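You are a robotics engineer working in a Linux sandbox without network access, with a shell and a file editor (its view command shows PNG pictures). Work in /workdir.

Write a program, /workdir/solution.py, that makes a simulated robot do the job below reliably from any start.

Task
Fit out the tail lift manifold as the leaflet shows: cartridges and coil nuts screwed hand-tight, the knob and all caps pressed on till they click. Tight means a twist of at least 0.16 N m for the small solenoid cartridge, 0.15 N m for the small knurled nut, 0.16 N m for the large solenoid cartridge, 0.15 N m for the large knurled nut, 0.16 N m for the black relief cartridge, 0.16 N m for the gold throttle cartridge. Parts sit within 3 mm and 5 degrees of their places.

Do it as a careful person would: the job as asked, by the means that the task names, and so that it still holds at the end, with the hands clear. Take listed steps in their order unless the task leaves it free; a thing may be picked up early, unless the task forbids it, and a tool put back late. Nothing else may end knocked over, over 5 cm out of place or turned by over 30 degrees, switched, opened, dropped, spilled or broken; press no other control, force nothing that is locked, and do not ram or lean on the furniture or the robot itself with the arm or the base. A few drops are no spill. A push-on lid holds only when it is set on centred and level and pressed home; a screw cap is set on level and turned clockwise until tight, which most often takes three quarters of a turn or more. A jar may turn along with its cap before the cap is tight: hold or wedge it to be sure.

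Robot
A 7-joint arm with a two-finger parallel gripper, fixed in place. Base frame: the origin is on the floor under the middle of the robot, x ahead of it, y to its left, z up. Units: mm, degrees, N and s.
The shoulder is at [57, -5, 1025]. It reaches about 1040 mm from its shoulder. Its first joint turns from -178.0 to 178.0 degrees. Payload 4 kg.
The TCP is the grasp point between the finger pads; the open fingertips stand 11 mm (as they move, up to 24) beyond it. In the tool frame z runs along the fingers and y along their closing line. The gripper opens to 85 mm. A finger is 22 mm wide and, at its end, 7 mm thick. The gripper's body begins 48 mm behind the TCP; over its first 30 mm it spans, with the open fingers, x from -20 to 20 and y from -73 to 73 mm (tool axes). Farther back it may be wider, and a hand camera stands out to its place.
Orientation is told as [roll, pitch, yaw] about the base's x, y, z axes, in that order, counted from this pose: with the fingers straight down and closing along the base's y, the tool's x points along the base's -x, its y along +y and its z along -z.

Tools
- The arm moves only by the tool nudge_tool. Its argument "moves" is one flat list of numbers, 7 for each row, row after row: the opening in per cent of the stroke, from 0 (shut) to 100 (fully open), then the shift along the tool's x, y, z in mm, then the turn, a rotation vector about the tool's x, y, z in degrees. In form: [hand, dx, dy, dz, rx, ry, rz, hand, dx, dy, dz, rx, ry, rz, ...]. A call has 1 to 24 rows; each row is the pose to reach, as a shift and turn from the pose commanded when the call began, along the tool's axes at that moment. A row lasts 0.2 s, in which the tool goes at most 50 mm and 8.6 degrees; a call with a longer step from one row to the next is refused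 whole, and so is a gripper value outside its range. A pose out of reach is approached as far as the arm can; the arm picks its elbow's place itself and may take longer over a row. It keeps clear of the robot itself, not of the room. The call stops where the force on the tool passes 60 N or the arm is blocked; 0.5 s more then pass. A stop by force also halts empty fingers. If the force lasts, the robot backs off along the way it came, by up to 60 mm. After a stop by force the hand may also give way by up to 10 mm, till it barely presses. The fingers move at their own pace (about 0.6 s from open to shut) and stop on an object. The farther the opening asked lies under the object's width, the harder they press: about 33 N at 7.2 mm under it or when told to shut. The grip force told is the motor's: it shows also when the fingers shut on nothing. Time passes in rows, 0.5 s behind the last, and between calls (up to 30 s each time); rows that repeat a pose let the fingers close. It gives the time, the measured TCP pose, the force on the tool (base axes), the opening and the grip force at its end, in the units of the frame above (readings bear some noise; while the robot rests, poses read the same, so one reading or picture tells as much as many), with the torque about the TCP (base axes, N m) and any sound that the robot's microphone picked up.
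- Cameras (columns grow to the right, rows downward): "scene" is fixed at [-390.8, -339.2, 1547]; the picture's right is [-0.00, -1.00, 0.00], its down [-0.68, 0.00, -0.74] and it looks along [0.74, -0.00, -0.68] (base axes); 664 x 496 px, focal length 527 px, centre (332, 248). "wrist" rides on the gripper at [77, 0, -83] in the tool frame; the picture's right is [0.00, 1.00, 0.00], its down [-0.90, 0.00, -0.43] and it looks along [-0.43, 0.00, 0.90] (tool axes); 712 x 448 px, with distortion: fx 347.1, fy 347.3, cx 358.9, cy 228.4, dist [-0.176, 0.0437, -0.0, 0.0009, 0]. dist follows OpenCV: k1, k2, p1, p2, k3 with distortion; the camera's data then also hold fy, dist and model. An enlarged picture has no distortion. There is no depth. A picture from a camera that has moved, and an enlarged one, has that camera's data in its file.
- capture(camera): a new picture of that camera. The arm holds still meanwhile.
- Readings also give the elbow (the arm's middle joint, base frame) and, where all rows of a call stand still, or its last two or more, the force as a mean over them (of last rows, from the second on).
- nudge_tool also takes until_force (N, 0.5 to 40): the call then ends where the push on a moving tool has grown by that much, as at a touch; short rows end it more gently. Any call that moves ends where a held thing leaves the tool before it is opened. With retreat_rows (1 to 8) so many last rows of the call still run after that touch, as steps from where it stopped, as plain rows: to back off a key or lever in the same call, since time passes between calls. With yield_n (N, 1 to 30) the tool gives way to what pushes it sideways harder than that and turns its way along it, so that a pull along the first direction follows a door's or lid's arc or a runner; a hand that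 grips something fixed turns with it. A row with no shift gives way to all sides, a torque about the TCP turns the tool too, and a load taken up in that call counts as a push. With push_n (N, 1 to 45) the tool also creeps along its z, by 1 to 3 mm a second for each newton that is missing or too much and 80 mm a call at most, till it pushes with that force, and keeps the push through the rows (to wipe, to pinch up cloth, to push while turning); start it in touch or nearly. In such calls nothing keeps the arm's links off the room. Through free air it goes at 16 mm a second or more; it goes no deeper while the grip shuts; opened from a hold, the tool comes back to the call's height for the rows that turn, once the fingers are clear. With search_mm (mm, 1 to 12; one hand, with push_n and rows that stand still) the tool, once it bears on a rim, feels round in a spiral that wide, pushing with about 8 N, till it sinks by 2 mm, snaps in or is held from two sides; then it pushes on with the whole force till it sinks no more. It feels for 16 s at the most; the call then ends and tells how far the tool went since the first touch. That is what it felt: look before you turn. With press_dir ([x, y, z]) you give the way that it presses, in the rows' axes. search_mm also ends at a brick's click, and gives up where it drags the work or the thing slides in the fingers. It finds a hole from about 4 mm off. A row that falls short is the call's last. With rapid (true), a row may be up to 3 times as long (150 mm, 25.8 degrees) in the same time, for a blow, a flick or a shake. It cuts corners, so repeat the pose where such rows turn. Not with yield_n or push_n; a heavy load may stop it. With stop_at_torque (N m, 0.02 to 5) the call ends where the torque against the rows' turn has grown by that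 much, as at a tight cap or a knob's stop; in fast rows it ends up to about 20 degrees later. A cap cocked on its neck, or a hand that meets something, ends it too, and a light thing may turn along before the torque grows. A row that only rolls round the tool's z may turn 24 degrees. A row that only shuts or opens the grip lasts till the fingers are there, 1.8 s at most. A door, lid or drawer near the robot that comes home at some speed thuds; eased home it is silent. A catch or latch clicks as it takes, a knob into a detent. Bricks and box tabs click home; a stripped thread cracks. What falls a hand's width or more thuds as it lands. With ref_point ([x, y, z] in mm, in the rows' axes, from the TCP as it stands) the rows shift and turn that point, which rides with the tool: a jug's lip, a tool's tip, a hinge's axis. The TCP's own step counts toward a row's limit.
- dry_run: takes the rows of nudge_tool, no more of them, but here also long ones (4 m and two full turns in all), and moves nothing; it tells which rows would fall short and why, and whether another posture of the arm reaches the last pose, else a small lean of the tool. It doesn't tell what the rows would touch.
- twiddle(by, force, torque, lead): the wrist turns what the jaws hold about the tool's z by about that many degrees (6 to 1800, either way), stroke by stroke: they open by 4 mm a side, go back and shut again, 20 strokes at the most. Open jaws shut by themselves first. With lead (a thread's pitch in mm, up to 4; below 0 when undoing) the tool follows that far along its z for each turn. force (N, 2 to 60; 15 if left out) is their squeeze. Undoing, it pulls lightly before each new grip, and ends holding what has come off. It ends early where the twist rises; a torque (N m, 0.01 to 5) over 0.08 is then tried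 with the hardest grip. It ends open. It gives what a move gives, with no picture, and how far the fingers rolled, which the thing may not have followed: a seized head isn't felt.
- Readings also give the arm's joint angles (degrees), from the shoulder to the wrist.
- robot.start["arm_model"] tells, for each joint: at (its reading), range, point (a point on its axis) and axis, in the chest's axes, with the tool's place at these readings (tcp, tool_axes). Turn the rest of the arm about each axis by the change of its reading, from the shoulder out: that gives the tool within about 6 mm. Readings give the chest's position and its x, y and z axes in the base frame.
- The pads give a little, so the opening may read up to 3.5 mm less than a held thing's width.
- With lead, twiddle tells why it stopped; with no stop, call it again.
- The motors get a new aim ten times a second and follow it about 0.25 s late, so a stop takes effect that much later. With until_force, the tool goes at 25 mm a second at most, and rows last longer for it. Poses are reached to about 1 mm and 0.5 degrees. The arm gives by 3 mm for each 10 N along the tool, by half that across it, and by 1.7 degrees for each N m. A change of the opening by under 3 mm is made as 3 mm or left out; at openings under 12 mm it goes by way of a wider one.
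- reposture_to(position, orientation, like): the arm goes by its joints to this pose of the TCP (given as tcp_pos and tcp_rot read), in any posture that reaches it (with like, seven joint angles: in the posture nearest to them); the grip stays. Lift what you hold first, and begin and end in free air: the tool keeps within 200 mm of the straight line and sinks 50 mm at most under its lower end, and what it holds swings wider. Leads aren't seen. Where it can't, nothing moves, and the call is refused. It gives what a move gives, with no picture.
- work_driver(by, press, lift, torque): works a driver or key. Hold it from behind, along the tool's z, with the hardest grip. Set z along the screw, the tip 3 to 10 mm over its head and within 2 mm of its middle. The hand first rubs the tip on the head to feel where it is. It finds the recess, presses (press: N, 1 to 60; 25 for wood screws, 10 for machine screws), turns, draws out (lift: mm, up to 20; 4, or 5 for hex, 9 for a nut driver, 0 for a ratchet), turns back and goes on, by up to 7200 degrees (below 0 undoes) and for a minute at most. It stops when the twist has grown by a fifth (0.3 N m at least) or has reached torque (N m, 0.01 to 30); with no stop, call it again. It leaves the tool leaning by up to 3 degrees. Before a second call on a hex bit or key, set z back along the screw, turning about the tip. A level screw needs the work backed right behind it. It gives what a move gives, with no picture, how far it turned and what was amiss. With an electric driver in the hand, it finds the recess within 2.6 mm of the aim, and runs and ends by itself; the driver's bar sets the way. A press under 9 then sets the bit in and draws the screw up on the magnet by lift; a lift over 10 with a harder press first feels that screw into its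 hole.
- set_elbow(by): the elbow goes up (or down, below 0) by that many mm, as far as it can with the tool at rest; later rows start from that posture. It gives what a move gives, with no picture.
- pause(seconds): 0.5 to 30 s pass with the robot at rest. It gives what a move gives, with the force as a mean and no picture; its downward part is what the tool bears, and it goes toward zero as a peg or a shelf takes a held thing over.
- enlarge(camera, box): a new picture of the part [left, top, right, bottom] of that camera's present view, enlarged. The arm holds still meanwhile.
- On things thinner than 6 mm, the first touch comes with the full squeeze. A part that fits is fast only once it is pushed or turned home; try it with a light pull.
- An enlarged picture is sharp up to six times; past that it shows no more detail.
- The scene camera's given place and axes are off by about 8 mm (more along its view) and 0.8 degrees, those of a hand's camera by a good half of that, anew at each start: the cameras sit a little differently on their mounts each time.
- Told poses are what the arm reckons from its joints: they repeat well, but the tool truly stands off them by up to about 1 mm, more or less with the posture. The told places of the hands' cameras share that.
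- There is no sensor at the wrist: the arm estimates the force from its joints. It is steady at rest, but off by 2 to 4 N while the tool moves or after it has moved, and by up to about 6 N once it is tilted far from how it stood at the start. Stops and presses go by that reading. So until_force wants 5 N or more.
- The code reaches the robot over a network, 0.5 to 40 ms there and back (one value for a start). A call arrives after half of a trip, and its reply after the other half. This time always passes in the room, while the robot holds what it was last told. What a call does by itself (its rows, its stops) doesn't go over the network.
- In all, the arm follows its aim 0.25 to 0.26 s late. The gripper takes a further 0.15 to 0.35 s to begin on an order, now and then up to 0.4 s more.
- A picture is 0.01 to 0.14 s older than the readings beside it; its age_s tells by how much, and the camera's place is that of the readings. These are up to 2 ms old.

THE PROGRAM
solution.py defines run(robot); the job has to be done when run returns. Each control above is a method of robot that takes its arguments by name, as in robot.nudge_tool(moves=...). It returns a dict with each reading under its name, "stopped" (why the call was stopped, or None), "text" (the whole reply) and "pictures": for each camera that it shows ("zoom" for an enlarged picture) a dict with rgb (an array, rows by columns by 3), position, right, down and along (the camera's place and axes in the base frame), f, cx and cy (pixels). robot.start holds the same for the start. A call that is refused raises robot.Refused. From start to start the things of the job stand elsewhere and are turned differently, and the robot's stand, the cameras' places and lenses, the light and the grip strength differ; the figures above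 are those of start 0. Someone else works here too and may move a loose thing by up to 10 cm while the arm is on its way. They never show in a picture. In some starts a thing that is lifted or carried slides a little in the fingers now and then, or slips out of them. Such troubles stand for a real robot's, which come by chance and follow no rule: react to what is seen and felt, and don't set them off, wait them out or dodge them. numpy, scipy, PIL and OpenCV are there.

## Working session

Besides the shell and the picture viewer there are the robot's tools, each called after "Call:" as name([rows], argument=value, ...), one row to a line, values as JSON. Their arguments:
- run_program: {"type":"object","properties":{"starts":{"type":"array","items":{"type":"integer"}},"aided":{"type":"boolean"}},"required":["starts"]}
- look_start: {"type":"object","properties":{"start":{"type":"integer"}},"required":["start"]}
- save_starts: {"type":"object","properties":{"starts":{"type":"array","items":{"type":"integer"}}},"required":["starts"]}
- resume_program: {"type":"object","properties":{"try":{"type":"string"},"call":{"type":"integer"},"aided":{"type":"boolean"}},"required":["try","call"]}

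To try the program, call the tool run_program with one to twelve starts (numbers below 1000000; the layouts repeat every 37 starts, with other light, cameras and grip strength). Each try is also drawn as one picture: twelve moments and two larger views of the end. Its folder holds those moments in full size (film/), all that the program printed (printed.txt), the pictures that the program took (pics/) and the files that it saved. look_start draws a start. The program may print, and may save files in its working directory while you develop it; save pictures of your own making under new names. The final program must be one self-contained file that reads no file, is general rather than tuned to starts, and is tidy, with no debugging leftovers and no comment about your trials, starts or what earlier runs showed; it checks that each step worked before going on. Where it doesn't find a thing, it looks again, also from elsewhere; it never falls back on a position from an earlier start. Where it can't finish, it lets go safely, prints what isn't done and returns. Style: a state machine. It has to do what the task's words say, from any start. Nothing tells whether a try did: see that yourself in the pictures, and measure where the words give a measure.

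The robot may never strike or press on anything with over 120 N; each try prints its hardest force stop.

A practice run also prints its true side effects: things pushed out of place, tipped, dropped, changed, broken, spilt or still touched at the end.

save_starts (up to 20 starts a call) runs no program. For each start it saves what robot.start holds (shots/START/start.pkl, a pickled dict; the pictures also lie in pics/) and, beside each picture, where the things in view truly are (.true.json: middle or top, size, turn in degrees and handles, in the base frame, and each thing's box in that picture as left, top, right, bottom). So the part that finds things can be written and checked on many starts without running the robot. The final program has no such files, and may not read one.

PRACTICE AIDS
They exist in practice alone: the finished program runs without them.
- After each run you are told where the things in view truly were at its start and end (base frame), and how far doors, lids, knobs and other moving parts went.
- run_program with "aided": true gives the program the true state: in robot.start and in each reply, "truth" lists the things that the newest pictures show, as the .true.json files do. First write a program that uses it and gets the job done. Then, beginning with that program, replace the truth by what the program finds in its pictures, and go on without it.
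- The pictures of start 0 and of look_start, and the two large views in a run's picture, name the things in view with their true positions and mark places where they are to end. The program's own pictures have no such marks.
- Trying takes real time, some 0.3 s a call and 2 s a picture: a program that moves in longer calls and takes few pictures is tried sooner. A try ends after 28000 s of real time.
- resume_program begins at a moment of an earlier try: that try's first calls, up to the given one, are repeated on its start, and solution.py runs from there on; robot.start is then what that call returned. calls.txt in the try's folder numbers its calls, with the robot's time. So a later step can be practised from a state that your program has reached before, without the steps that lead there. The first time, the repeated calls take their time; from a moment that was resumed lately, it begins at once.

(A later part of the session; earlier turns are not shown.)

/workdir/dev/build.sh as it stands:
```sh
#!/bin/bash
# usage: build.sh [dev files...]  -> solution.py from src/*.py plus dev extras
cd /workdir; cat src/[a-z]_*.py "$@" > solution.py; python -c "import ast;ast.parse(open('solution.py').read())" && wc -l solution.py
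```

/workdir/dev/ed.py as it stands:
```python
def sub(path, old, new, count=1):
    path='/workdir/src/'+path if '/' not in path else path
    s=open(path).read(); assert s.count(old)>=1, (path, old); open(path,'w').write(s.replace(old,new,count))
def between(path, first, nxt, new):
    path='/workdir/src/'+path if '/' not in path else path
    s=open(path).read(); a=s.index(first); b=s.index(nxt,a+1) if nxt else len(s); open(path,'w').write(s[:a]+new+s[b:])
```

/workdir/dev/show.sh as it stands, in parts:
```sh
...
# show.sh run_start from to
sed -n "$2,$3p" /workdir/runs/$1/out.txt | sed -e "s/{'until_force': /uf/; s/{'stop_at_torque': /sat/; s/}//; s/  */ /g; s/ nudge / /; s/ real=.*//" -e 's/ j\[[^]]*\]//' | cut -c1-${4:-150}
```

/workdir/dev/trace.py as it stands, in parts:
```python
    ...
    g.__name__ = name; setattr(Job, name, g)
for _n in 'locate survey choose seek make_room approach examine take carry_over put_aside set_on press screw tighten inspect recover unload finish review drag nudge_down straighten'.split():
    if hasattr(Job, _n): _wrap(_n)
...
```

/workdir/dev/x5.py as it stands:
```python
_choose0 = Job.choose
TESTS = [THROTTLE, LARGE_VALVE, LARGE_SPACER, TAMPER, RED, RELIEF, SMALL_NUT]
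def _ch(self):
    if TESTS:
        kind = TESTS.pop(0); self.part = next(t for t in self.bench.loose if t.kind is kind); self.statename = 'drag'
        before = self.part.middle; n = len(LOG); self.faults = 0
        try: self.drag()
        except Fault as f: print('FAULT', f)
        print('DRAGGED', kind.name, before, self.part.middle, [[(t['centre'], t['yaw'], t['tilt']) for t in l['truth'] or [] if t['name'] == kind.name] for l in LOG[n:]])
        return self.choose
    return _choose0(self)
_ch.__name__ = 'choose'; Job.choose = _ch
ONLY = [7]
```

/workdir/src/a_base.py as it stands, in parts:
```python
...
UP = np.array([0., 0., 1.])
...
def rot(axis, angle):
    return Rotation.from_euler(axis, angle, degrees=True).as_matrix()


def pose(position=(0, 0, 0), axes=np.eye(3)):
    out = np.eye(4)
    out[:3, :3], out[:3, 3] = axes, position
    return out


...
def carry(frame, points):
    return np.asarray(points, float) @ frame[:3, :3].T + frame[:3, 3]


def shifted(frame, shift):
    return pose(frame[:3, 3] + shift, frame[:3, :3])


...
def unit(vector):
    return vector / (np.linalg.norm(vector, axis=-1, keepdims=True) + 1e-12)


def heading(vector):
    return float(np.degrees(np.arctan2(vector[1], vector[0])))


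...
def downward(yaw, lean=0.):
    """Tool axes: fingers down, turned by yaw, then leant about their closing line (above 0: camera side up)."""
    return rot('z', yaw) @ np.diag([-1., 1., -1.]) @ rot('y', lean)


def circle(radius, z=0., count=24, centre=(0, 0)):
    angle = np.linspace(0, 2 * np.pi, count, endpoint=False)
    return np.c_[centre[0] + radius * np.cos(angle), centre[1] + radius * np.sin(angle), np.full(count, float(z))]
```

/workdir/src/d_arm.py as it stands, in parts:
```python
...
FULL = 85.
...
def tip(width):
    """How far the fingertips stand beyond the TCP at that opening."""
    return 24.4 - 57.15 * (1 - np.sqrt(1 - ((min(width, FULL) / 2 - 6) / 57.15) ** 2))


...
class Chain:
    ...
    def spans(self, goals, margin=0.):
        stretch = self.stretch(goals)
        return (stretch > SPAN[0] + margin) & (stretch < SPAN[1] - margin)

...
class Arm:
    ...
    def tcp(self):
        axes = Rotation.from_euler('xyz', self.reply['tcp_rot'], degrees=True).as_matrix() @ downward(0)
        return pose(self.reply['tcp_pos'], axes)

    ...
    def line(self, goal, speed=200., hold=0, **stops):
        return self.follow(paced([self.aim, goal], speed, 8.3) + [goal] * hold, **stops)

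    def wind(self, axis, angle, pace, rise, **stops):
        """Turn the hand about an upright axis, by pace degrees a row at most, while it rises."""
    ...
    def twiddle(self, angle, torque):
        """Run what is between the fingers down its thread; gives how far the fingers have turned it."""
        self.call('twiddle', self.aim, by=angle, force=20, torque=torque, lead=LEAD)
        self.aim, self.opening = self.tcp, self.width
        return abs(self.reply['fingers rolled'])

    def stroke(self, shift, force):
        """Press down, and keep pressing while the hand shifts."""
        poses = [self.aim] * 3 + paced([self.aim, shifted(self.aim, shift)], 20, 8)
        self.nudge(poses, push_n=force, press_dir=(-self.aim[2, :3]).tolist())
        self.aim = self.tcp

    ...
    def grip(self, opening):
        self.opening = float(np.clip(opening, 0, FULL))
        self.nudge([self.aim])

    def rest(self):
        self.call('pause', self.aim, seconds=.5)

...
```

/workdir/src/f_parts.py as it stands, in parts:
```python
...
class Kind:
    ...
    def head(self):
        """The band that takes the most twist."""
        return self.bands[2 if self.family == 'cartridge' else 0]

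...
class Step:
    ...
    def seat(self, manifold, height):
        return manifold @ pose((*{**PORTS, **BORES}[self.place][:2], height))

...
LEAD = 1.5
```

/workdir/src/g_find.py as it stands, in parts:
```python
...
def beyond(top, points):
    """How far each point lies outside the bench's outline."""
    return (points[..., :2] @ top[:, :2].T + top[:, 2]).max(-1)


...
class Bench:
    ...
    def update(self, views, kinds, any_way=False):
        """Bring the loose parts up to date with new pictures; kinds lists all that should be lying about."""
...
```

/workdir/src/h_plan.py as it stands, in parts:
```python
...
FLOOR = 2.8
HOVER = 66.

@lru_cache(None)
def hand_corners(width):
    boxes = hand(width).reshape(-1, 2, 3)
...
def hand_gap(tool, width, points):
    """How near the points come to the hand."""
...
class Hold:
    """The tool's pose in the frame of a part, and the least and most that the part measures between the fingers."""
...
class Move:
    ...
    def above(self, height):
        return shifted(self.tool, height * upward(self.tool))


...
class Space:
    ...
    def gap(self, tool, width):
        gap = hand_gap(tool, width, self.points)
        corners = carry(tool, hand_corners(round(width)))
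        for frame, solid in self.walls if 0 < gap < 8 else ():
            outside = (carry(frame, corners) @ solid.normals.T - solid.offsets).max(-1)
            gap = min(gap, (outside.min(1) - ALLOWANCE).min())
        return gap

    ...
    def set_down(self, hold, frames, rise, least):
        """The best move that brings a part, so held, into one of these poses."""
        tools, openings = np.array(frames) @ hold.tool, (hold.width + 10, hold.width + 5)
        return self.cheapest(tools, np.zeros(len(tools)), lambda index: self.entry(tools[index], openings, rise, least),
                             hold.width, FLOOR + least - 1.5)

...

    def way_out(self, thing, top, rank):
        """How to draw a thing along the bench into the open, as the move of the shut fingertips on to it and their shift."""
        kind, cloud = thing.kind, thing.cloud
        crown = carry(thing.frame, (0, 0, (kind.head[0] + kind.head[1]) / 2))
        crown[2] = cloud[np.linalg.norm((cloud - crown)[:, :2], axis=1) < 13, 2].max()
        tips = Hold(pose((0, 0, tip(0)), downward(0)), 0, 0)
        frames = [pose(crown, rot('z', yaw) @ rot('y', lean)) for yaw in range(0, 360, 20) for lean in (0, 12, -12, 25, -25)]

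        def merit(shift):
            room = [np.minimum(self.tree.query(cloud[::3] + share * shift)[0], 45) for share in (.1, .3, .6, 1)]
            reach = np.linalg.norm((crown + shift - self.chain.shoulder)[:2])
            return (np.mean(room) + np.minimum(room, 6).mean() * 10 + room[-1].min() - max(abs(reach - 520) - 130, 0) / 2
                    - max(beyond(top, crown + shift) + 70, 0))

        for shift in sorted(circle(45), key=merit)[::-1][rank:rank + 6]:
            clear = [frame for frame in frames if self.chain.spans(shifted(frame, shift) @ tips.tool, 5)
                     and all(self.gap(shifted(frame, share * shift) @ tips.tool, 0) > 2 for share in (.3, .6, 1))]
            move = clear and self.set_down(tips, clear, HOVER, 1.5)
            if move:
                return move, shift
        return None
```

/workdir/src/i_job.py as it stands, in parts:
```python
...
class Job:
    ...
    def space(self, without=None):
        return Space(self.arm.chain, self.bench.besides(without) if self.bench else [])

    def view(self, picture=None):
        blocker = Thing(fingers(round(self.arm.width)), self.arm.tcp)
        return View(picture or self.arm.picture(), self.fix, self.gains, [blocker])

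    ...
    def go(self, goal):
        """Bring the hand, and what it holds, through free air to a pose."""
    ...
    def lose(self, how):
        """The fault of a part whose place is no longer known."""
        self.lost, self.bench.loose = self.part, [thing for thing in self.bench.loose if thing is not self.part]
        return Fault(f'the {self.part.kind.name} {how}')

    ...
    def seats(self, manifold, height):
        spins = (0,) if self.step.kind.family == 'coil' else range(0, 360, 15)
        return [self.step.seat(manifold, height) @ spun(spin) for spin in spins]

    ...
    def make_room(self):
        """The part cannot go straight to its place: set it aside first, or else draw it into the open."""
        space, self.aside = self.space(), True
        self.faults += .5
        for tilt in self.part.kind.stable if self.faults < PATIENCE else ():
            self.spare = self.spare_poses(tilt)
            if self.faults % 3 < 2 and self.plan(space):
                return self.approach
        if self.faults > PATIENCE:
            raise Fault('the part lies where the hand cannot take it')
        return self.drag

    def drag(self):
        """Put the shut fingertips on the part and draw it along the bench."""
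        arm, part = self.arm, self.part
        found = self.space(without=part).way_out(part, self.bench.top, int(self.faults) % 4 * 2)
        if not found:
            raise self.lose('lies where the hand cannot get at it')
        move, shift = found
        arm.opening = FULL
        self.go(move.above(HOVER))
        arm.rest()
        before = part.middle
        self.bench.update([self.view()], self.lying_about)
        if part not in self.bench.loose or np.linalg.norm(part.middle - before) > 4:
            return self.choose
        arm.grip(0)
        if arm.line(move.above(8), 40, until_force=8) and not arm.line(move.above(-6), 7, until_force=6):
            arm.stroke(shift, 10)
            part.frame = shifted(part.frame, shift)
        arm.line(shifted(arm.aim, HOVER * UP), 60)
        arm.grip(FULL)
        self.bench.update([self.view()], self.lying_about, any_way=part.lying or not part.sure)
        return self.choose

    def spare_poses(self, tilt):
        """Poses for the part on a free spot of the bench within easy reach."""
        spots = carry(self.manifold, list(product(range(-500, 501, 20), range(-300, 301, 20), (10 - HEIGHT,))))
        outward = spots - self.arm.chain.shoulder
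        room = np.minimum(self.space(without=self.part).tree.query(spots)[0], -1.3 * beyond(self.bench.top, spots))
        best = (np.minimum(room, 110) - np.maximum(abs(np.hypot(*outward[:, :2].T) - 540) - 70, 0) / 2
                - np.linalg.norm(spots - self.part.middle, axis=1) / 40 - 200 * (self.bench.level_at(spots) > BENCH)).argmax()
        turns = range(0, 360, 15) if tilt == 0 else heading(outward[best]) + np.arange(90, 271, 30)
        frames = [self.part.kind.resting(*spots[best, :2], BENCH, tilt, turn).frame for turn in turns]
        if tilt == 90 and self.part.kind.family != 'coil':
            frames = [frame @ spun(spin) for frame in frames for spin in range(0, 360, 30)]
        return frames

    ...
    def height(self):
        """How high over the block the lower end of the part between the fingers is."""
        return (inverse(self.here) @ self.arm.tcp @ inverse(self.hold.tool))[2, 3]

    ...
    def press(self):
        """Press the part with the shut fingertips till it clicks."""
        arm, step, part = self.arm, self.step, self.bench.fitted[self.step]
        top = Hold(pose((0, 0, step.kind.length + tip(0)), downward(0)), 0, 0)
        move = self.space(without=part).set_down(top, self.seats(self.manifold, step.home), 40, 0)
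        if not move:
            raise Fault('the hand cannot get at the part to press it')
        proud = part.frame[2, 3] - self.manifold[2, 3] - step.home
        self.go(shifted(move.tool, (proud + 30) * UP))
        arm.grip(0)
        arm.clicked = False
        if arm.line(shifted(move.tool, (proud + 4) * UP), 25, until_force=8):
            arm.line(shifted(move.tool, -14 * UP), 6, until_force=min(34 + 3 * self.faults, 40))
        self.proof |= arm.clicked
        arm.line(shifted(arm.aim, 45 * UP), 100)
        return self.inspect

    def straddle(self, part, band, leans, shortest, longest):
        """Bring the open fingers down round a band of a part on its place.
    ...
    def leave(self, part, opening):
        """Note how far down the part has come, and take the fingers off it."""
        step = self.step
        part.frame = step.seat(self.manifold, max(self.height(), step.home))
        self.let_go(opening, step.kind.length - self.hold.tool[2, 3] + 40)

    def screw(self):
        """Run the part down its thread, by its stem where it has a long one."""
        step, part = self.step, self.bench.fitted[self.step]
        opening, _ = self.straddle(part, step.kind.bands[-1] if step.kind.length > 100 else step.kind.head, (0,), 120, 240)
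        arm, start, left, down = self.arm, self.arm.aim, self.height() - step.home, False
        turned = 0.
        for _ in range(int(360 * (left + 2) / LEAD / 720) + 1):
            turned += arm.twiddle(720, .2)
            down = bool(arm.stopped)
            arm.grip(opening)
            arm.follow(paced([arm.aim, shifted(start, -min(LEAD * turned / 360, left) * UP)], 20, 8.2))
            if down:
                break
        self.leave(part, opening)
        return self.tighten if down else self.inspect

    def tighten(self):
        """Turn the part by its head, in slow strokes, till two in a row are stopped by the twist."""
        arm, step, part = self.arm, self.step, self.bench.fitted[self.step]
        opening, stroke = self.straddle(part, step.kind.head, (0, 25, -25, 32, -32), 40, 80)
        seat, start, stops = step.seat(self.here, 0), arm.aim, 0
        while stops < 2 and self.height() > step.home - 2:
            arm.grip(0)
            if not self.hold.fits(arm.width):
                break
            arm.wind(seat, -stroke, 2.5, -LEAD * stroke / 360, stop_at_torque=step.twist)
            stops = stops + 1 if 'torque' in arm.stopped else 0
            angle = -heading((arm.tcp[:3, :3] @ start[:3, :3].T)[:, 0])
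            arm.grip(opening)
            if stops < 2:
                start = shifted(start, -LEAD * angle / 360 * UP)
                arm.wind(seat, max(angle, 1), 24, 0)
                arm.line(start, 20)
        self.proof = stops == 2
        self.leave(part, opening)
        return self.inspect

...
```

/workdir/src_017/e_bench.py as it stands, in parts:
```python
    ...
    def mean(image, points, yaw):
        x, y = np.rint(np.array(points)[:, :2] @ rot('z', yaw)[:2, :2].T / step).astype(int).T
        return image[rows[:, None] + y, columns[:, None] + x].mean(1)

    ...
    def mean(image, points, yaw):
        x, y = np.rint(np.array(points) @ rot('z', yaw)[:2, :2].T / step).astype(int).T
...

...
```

View /workdir/tmp/a.png

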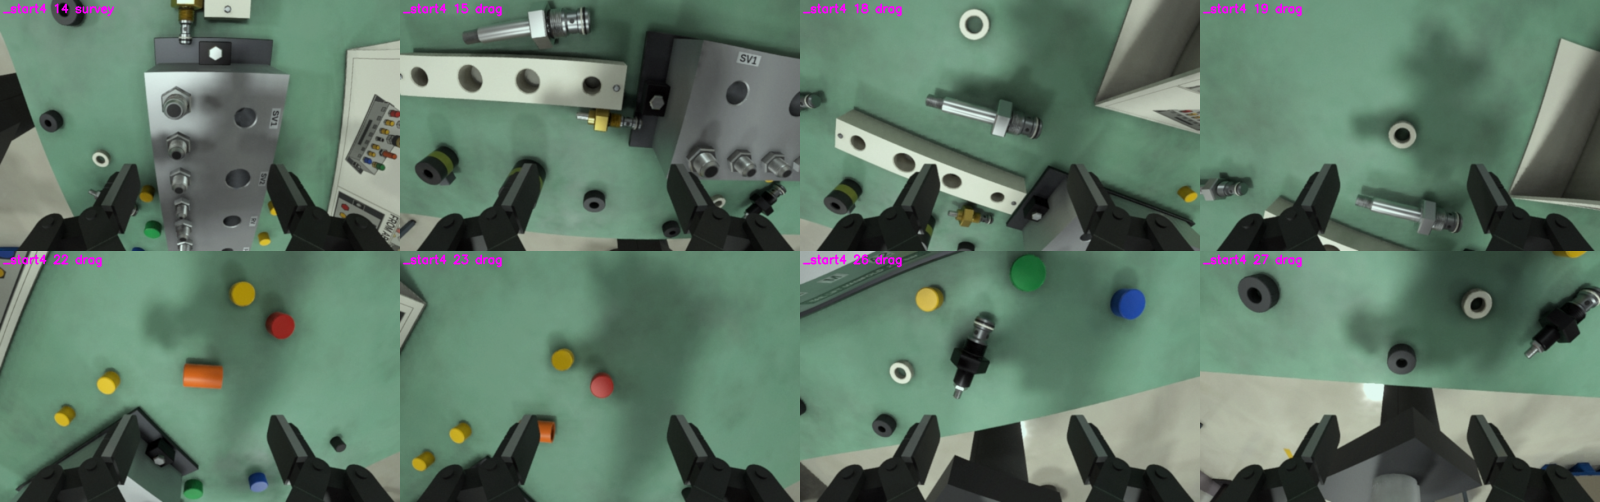

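```bash
cd /workdir && sed -n 150,200p runs/018_start4/out.txt | sed -e "s/{'until_force': /uf/; s/{'stop_at_torque': /sat/; s/}//; s/  */ /g; s/ nudge / /; s/ real=.*//" | cut -c1-170; grep -h -B1 "twidd" runs/017_start2/out.txt | sed -e 's/{.*}//; s/F\[[^]]*\]//; s/  */ /g' | cut -c1-130
```

```text
 c125 260s n1 p[-245.43 -59.61 -33.3 ] w31.1 F[0.3 0.6 3.1] T-0.03 j[-24 51 -17 87 33 58 36] 
 c126 261s n2 uf20 p[-245.15 -60.04 -25.6 ] w31.1 F[-0.7 0. -1.7] T-0.12 j[-24 50 -17 87 33 59 36] 
 c127 262s n2 p[-246.56 -59.19 -7.9 ] w31.1 F[-1.6 -1.3 -2.8] T-0.03 j[-24 49 -17 86 32 61 37] 
CARRY_OVER gold throttle cartridge at FC t=262
 lane (60, 157) 0.7s
 c128 268s n24 p[58.05 -1.55 89. ] w31.1 F[-0.2 -0.4 2. ] T-0.19 j[-11 60 44 76 16 72 -92] 
 c129 270s n5 p[88.23 29.49 68.5 ] w31.1 F[ 0.2 -0.8 1.8] T-0.26 j[ -14 70 50 66 12 75 -109] 
 c130 271s pause n0 p[88.3 29.57 68.2 ] w31.1 F[ 1.2 -1.5 2.1] T-0.34 j[ -14 70 50 65 11 76 -109] 
 pic 32
 pic 33
 fit measure_hold/carry_over [ 0.39 0.66 1.81 -0.2 0.54 -0.29] share 0.74
 fit measure_hold/carry_over [ 0.14 -0.05 0.02 0. -0. -0.3 ] share 0.94
 fit measure_hold/carry_over [-0.25 0.03 0.44 -0.13 -0.39 -0.24] share 0.95
 fit sighted/carry_over [ 0.17 -0.11 0.43 -0. -0. -0.01] share 0.89
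SET_ON gold throttle cartridge at FC t=271
 c133 272s n3 p[86.53 30.48 59.7 ] w31.1 F[ 0.7 -0.3 1.5] T-0.29 j[ -14 71 50 66 11 74 -110] 
 c134 276s n19 uf7 p[86.89 31.12 21.8 ] w31.1 F[-1.2 -2.2 2.6] T-0.16 j[ -14 74 49 65 10 72 -112] 
 c135 277s n1 p[86.68 31.19 21.8 ] w41.2 F[ 0.6 -0.9 3.4] T-0.27 j[ -14 74 49 65 10 72 -112] 
 c136 279s n6 p[86.04 30.41 82. ] w41.2 F[ 1.6 -1.5 1.1] T-0.43 j[ -14 68 50 66 12 75 -109] 
SCREW gold throttle cartridge at FC t=279
 c137 285s n24 p[122.95 13.88 72.2 ] w59.9 F[ 0.6 -1.2 -2.1] T-0.11 j[-56 46 0 70 16 71 50] 
 c138 287s n9 p[104.99 25.33 72.2 ] w59.9 F[-1.8 -1.5 -0.2] T-0.16 j[-73 45 -21 74 16 64 106] 
 c139 288s pause n0 p[104.99 25.33 72. ] w59.9 F[-2. -1.5 -0.4] T-0.18 j[-73 45 -21 74 16 64 106] 
 pic 34
 fit sighted/straddle [ 0.1 0.02 0.17 -0.01 0.02 -0.03] share 0.94
 c141 289s n1 p[104.99 25.33 72. ] w40.0 F[-1.9 -1.5 -0.3] T-0.16 j[-73 45 -21 74 16 64 106] 
 c142 291s n4 p[105.06 25.26 42.7 ] w40.0 F[-1.5 -1.9 0.4] T0.0 j[-74 47 -22 75 18 61 104] 
 c143 292s n6 uf8 p[104.78 25.82 28.3 ] w40.0 F[-2. -2.7 0.8] T-0.07 j[-73 48 -21 76 19 59 104] 
 c144 343s twidd n0 {'by': 720, 'force': 20, 'torque': 0.2, 'lead': 1.5 p[104.5 26.81 26.2 ] w41.2 F[-1.4 1. -1.9] T-0.23 j[-48 48 26 77 -22 60 -48] fingers rolled: 720.0
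 c145 344s n1 p[104.5 26.81 26.2 ] w41.2 F[-1.4 1. -1.9] T-0.23 j[-48 48 26 77 -22 60 -48] 
 c146 349s n22 p[104.71 25.89 26.2 ] w41.2 F[-1.5 -0.8 -1.2] T-0.12 j[ -29 84 106 78 -87 106 -176] 
 c147 367s twidd n0 {'by': 720, 'force': 20, 'torque': 0.2, 'lead': 1.5 p[85.9 10.47 25.8 ] w0.0 F[-0.7 3.7 -1. ] T-0.18 j[-25 70 84 83 -69 87 2] the grip shut on nothing
 c148 368s n1 p[86.4 9.98 25.7 ] w40.0 F[-2.3 1.4 -0.5] T-0.15 j[-25 70 84 84 -69 87 3] 
 c149 373s n20 p[105.7 25.04 27.3 ] w40.0 F[ 0.5 0.5 -0.7] T-0.04 j[-33 58 62 78 -52 73 153] 
 c150 373s n1 p[105.56 25.19 27.5 ] w40.0 F[ 0.5 0.7 -0.7] T-0.04 j[-33 58 62 78 -52 73 153] 
 c151 375s n6 p[105.84 25.33 75.4 ] w40.0 F[-1.8 0.4 -1.8] T-0.18 j[-33 54 63 76 -48 78 150] 
TIGHTEN gold throttle cartridge at FC t=375
 c152 379s n15 p[104.78 25.26 70.2 ] w59.9 F[-0.6 0. -0.7] T-0.01 j[-29 62 77 76 -60 85 76] 
 c153 380s pause n0 p[104.85 25.19 70.4 ] w59.9 F[-0.7 0.1 -0.7] T-0.02 j[-29 62 77 76 -60 85 76] 
 pic 35
 fit sighted/straddle [-0.06 0.33 0.01 0.02 -0. 0.08] share 0.92
 c155 381s n1 p[104.92 25.26 70.4 ] w40.0 F[-0.6 0.1 -0.7] T-0.03 j[-29 62 77 76 -60 85 76] 
 c156 382s n4 p[104.43 25.89 41.9 ] w40.0 F[-1.9 -0.1 -0.5] T-0.09 j[-29 64 76 78 -62 83 77] 
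 c157 384s n6 uf8 p[104.5 25.26 27. ] w40.0 F[-1.6 0.1 -0.3] T0.06 j[-29 65 75 79 -62 81 78] 
 c158 385s n1 p[105.42 25.75 27.6 ] w30.5 F[-2.3 1. -0.7] T-0.06 j[-30 65 75 78 -62 82 78] 
 c159 391s n24 sat0.35 p[104.14 26.03 27.5 ] w30.5 F[ 1. 2.5 -1.1] T-0.04 j[-29 69 82 78 -68 87 20] 
 c160 393s n8 sat0.35 p[103.79 26.39 27.4 ] w30.5 F[ 1.3 0.5 -0.5] T-0.03 j[-28 70 84 78 -70 89 0] 
 c161 394s n1 p[104.99 25.89 27.1 ] w40.3 F[-1.6 -1.5 0.1] T-0.03 j[-28 70 84 78 -70 89 1] 
 c162 396s n4 p[105.13 25.75 27. ] w40.3 F[-1.9 -0.2 -0.7] T-0.12 j[-44 49 34 78 -29 62 59] 
 c163 396s n1 p[105.2 25.68 27.1 ] w40.3 F[-2.2 0.1 0. ] T-0.09 j[-44 49 35 78 -29 62 58] 
 c164 397s n1 p[105.2 25.68 27. ] w30.8 F[-3. -0.2 -0.4] T-0.04 j[-44 49 35 78 -29 62 58] 
 c240 348s nudge n6 p[105.2 25.53 29.9 ] w40.8 T0.11 j[-72 48 -27 79 23 59 106] 
 c241 414s twidd n0 p[105.34 26.09 24.5 ] w45.3 T-0.02 j[ -30 54 54 82 -46 67 -155] fingers rolled: 1030.0
--
 c323 553s nudge n6 p[35.19 25.42 29.3 ] w45.9 T0.11 j[-77 56 -53 81 46 67 82] 
 c324 621s twidd n0 p[34.77 25.85 23.8 ] w48.3 T0.12 j[ -22 53 53 84 -44 66 -164] fingers rolled: 1030.0
--
 c434 806s nudge n11 p[-105.45 25.42 64.5 ] w21.9 T0.16 j[-53 46 -32 78 26 64 102] 
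 c435 870s twidd n0 p[-105.31 26.41 58.5 ] w19.5 T0.18 j[ -9 49 51 81 -40 68 -160] fingers rolled: 1030.0
 c436 892s twidd n0 p[-105.38 25.91 58.7 ] w19.5 T0.02 j[-34 42 2 79 -2 59 12] the twist at the wrist rose to the torque asked for
--
 c484 976s nudge n11 p[-35.02 25.81 74.3 ] w24.9 T0.17 j[-51 41 -15 79 11 61 109] 
 c485 1040s twidd n0 p[-34.95 26.59 68. ] w24.9 T0.17 j[ -14 50 56 82 -42 70 -162] fingers rolled: 1030.0
 c486 1062s twidd n0 p[-36.36 25.88 67.9 ] w24.9 T0.02 j[-27 42 29 81 -22 62 -64] the twist at the wrist rose to the torque asked 
--
 c634 1276s nudge n7 p[-104.95 25.77 97.3 ] w37.2 T0.03 j[-46 41 -20 75 14 66 110] 
 c635 1342s twidd n0 p[-105.24 26.06 93.2 ] w39.9 T0.16 j[ -9 48 54 77 -39 74 -162] fingers rolled: 1030.0
 c636 1401s twidd n0 p[-105.45 25.84 89.6 ] w38.7 T0.18 j[ -8 48 54 78 -38 72 -162] fingers rolled: 720.0
 c637 1444s twidd n0 p[-105.94 25.21 88. ] w38.7 T-0.01 j[-27 40 15 77 -11 64 -26] fingers rolled: 384.0
--
 c693 1522s nudge n7 p[-34.95 25.6 107.8 ] w39.9 T0.11 j[-62 43 -37 76 26 69 99] 
 c694 1590s twidd n0 p[-35.37 25.74 103. ] w45.6 T-0.02 j[ -15 46 54 79 -37 73 -165] fingers rolled: 1030.0
 c695 1650s twidd n0 p[-35.09 26.87 101. ] w45.6 T0.07 j[ -15 47 55 79 -39 74 -164] fingers rolled: 720.0
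 c696 1702s twidd n0 p[-35.09 26.02 100.4 ] w45.9 T-0.04 j[-37 38 11 78 -8 64 -3] the twist at the wrist rose to the torque asked 
```

```bash
cd /workdir && python - <<'E'
exec(open('/workdir/dev/ed.py').read())
between('h_plan.py','    def way_out(',None,'''    def way_out(self, thing, top, skip):
        """How the shut fingertips can bring a thing into the open, by pushing it from behind or else from on top.

        Gives their move down, their shift from there and whether they are on top; or None."""
        kind, cloud = thing.kind, thing.cloud
        crown = carry(thing.frame, (0, 0, (kind.head[0] + kind.head[1]) / 2))
        crown[2] = cloud[np.linalg.norm((cloud - crown)[:, :2], axis=1) < 13, 2].max()

        def merit(shift):
            room = [np.minimum(self.tree.query(cloud[::3] + share * shift)[0], 45) for share in (.1, .3, .6, 1)]
            reach = np.linalg.norm((crown + shift - self.chain.shoulder)[:2])
            return (np.mean(room) + np.minimum(room, 6).mean() * 10 + room[-1].min() - max(abs(reach - 520) - 130, 0) / 2
                    - max(beyond(top, crown + shift) + 70, 0))

        shifts = sorted(circle(45), key=merit)[::-1][skip:skip + 7]
        for on_top, shift in product((False, True), shifts):
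            x, y, _ = ((cloud - crown) @ rot('z', heading(shift))).T
            behind = np.r_[crown[:2], thing.bottom] + unit(shift) * (x[abs(y) < 15].min() - 19)
            spots = [(crown if on_top else behind + (FLOOR + 1 + abs(lean) / 5) * UP, lean) for lean in (0, 12, -12, 25, -25)]
            frames = [pose(spot, rot('z', heading(shift) + yaw) @ rot('y', lean))
                      for spot, lean in spots for yaw in range(0, 360, 30 if on_top else 90)]
            shift = shift * (1 if on_top else 1.2)
            clear = [frame for frame in frames if (on_top or hand_gap(frame @ TIPS.tool, 0, cloud) > 2)
                     and self.chain.spans(shifted(frame, shift) @ TIPS.tool, 5)
                     and all(self.gap(shifted(frame, share * shift) @ TIPS.tool, 0) > 2 for share in (.3, .6, 1))]
            move = clear and self.set_down(TIPS, clear, HOVER, 1.5)
            if move:
                return move, shift, on_top
        return None
''')
sub('h_plan.py','''@lru_cache(None)
def holds(''','''TIPS = Hold(pose((0, 0, tip(0)), downward(0)), 0, 0)


@lru_cache(None)
def holds(''')
between('i_job.py','    def drag(','    def spare_poses(','''    def shove(self):
        """Push the part along the bench with the shut fingertips."""
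        arm, part = self.arm, self.part
        found = self.space(without=part).way_out(part, self.bench.top, int(self.faults) % 4 * 2)
        if not found:
            raise self.lose('lies where the hand cannot get at it')
        move, shift, on_top = found
        arm.opening = FULL
        self.go(move.above(HOVER))
        arm.rest()
        before = part.middle
        self.bench.update([self.view()], self.lying_about)
        if part not in self.bench.loose or np.linalg.norm(part.middle - before) > 4:
            return self.choose
        arm.grip(0)
        if arm.line(move.above(8), 25, until_force=8) and arm.line(move.above(-6 * on_top), 7, until_force=6) != on_top:
            if on_top and part.kind.family == 'cartridge':
                arm.stroke(shift, 10)
            else:
                arm.line(shifted(arm.aim, shift), 20, until_force=12)
            part.frame = shifted(part.frame, .9 * (arm.tcp - move.tool)[:3, 3] * (1, 1, 0))
        arm.line(shifted(arm.aim, HOVER * UP), 60)
        arm.grip(FULL)
        self.bench.update([self.view()], self.lying_about, any_way=True)
        return self.choose

''')
sub('i_job.py','return self.drag','return self.shove')
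sub('i_job.py','or else draw it into','or else push it into')
sub('i_job.py','''        top = Hold(pose((0, 0, step.kind.length + tip(0)), downward(0)), 0, 0)
        move = self.space(without=part).set_down(top, self.seats(self.manifold, step.home), 40, 0)
''','''        move = self.space(without=part).set_down(TIPS, self.seats(self.manifold, step.home + step.kind.length), 40, 0)
''')
between('i_job.py','    def screw(','    def tighten(','''    def wind_back(self, start):
        """Turn the open hand anticlockwise round the part to a pose that it started from."""
        angle = (20 - heading((self.arm.tcp[:3, :3] @ start[:3, :3].T)[:, 0])) % 360 - 20
        if angle > 1:
            self.arm.wind(self.step.seat(self.here, 0), angle, 24, 0)
        self.arm.line(start, 20)

    def screw(self):
        """Run the part down its thread, by its stem where it has a long one."""
        arm, step, part = self.arm, self.step, self.bench.fitted[self.step]
        opening, _ = self.straddle(part, step.kind.bands[-1] if step.kind.length > 100 else step.kind.head, (0,), 120, 240)
        start, left, turned, down = arm.aim, self.height() - step.home, 0., False
        while not down and turned < 360 * (left + 2) / LEAD:
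            turned += max(arm.twiddle(720, .2), 90)
            down = bool(arm.stopped)
            self.wind_back(shifted(start, -min(LEAD * turned / 360, left) * UP))
        self.leave(part, opening)
        return self.tighten if down else self.inspect

''')
sub('i_job.py','''                arm.wind(seat, max(angle, 1), 24, 0)
                arm.line(start, 20)
''','''                self.wind_back(start)
''')
sub('/workdir/dev/x5.py','self.drag()','self.shove()')
sub('/workdir/dev/x5.py',"'drag'","'shove'")
sub('/workdir/dev/trace.py',"review drag","review shove")
E
dev/build.sh dev/trace.py dev/x5.py
```

```text
2257 solution.py
```

Call:
run_program(starts=[4], aided=true)

```text
start 4: the program ran to its end; ended at 421 s after 183 calls; force stops 0; side effects: none; picture: runs/019_start4/film.png
truly, at the start (base frame, mm): small coil spacer middle [282.0, -289.0, 744.0], turned -146.0 degrees; small valve coil middle [597.0, -30.0, 760.0], turned 58.0 degrees; large coil spacer middle [734.0, -307.0, 744.0], turned 101.0 degrees; large valve coil middle [503.0, -109.0, 765.0], turned 38.0 degrees; small solenoid cartridge middle [751.0, -44.0, 753.0], turned 165.0 degrees; small knurled nut middle [281.0, -203.0, 747.0], turned 9.0 degrees; large solenoid cartridge middle [625.0, -248.0, 758.0], turned 144.0 degrees; large knurled nut middle [416.0, -152.0, 747.0], turned 133.0 degrees; black relief cartridge middle [233.0, -346.0, 757.0], turned -178.0 degrees; gold throttle cartridge middle [503.0, -249.0, 754.0], turned 133.0 degrees; orange tamper cap middle [238.0, -638.0, 752.0], turned 6.0 degrees; green throttle knob middle [215.0, -438.0, 749.0], turned -129.0 degrees; red port cap middle [172.0, -702.0, 748.0], turned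 -34.0 degrees; yellow port cap middle [281.0, -376.0, 748.0], turned -130.0 degrees; yellow port cap middle [339.0, -607.0, 748.0], turned -147.0 degrees; black port cap middle [23.0, -562.0, 748.0], turned -109.0 degrees
truly, at the end (base frame, mm): small coil spacer middle [282.0, -289.0, 744.0], turned -146.0 degrees; small valve coil middle [597.0, -30.0, 760.0], turned 58.0 degrees; large coil spacer middle [707.0, -338.0, 744.0], turned 116.0 degrees; large valve coil middle [503.0, -109.0, 765.0], turned 38.0 degrees; small solenoid cartridge middle [751.0, -44.0, 753.0], turned 165.0 degrees; small knurled nut middle [321.0, -227.0, 747.0], turned -7.0 degrees; large solenoid cartridge middle [648.0, -286.0, 758.0], turned 144.0 degrees; large knurled nut middle [416.0, -152.0, 747.0], turned 133.0 degrees; black relief cartridge middle [186.0, -353.0, 757.0], turned -151.0 degrees; gold throttle cartridge middle [326.0, -503.0, 807.0], turned -58.0 degrees; orange tamper cap middle [197.0, -615.0, 752.0], turned 73.0 degrees; green throttle knob middle [215.0, -438.0, 749.0], turned -129.0 degrees; red port cap middle [147.0, -657.0, 748.0], turned -45.0 degrees; yellow port cap middle [281.0, -376.0, 748.0], turned -130.0 degrees; yellow port cap middle [339.0, -607.0, 748.0], turned -147.0 degrees; black port cap middle [23.0, -562.0, 748.0], turned -109.0 degrees
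left 0 [] bad 18 ['P:red port cap:[-294.6 -356.6  -77. ] 0 0', 'A1:yellow port cap:[-132.3  -47.3  -77. ] 0 0', 'B1:yellow port cap:[-104.  -19.  -77.] 0 0'] faults 0 t=421 real=228
```

```bash
cd /workdir && dev/build.sh dev/trace.py
```

```text
2244 solution.py
```

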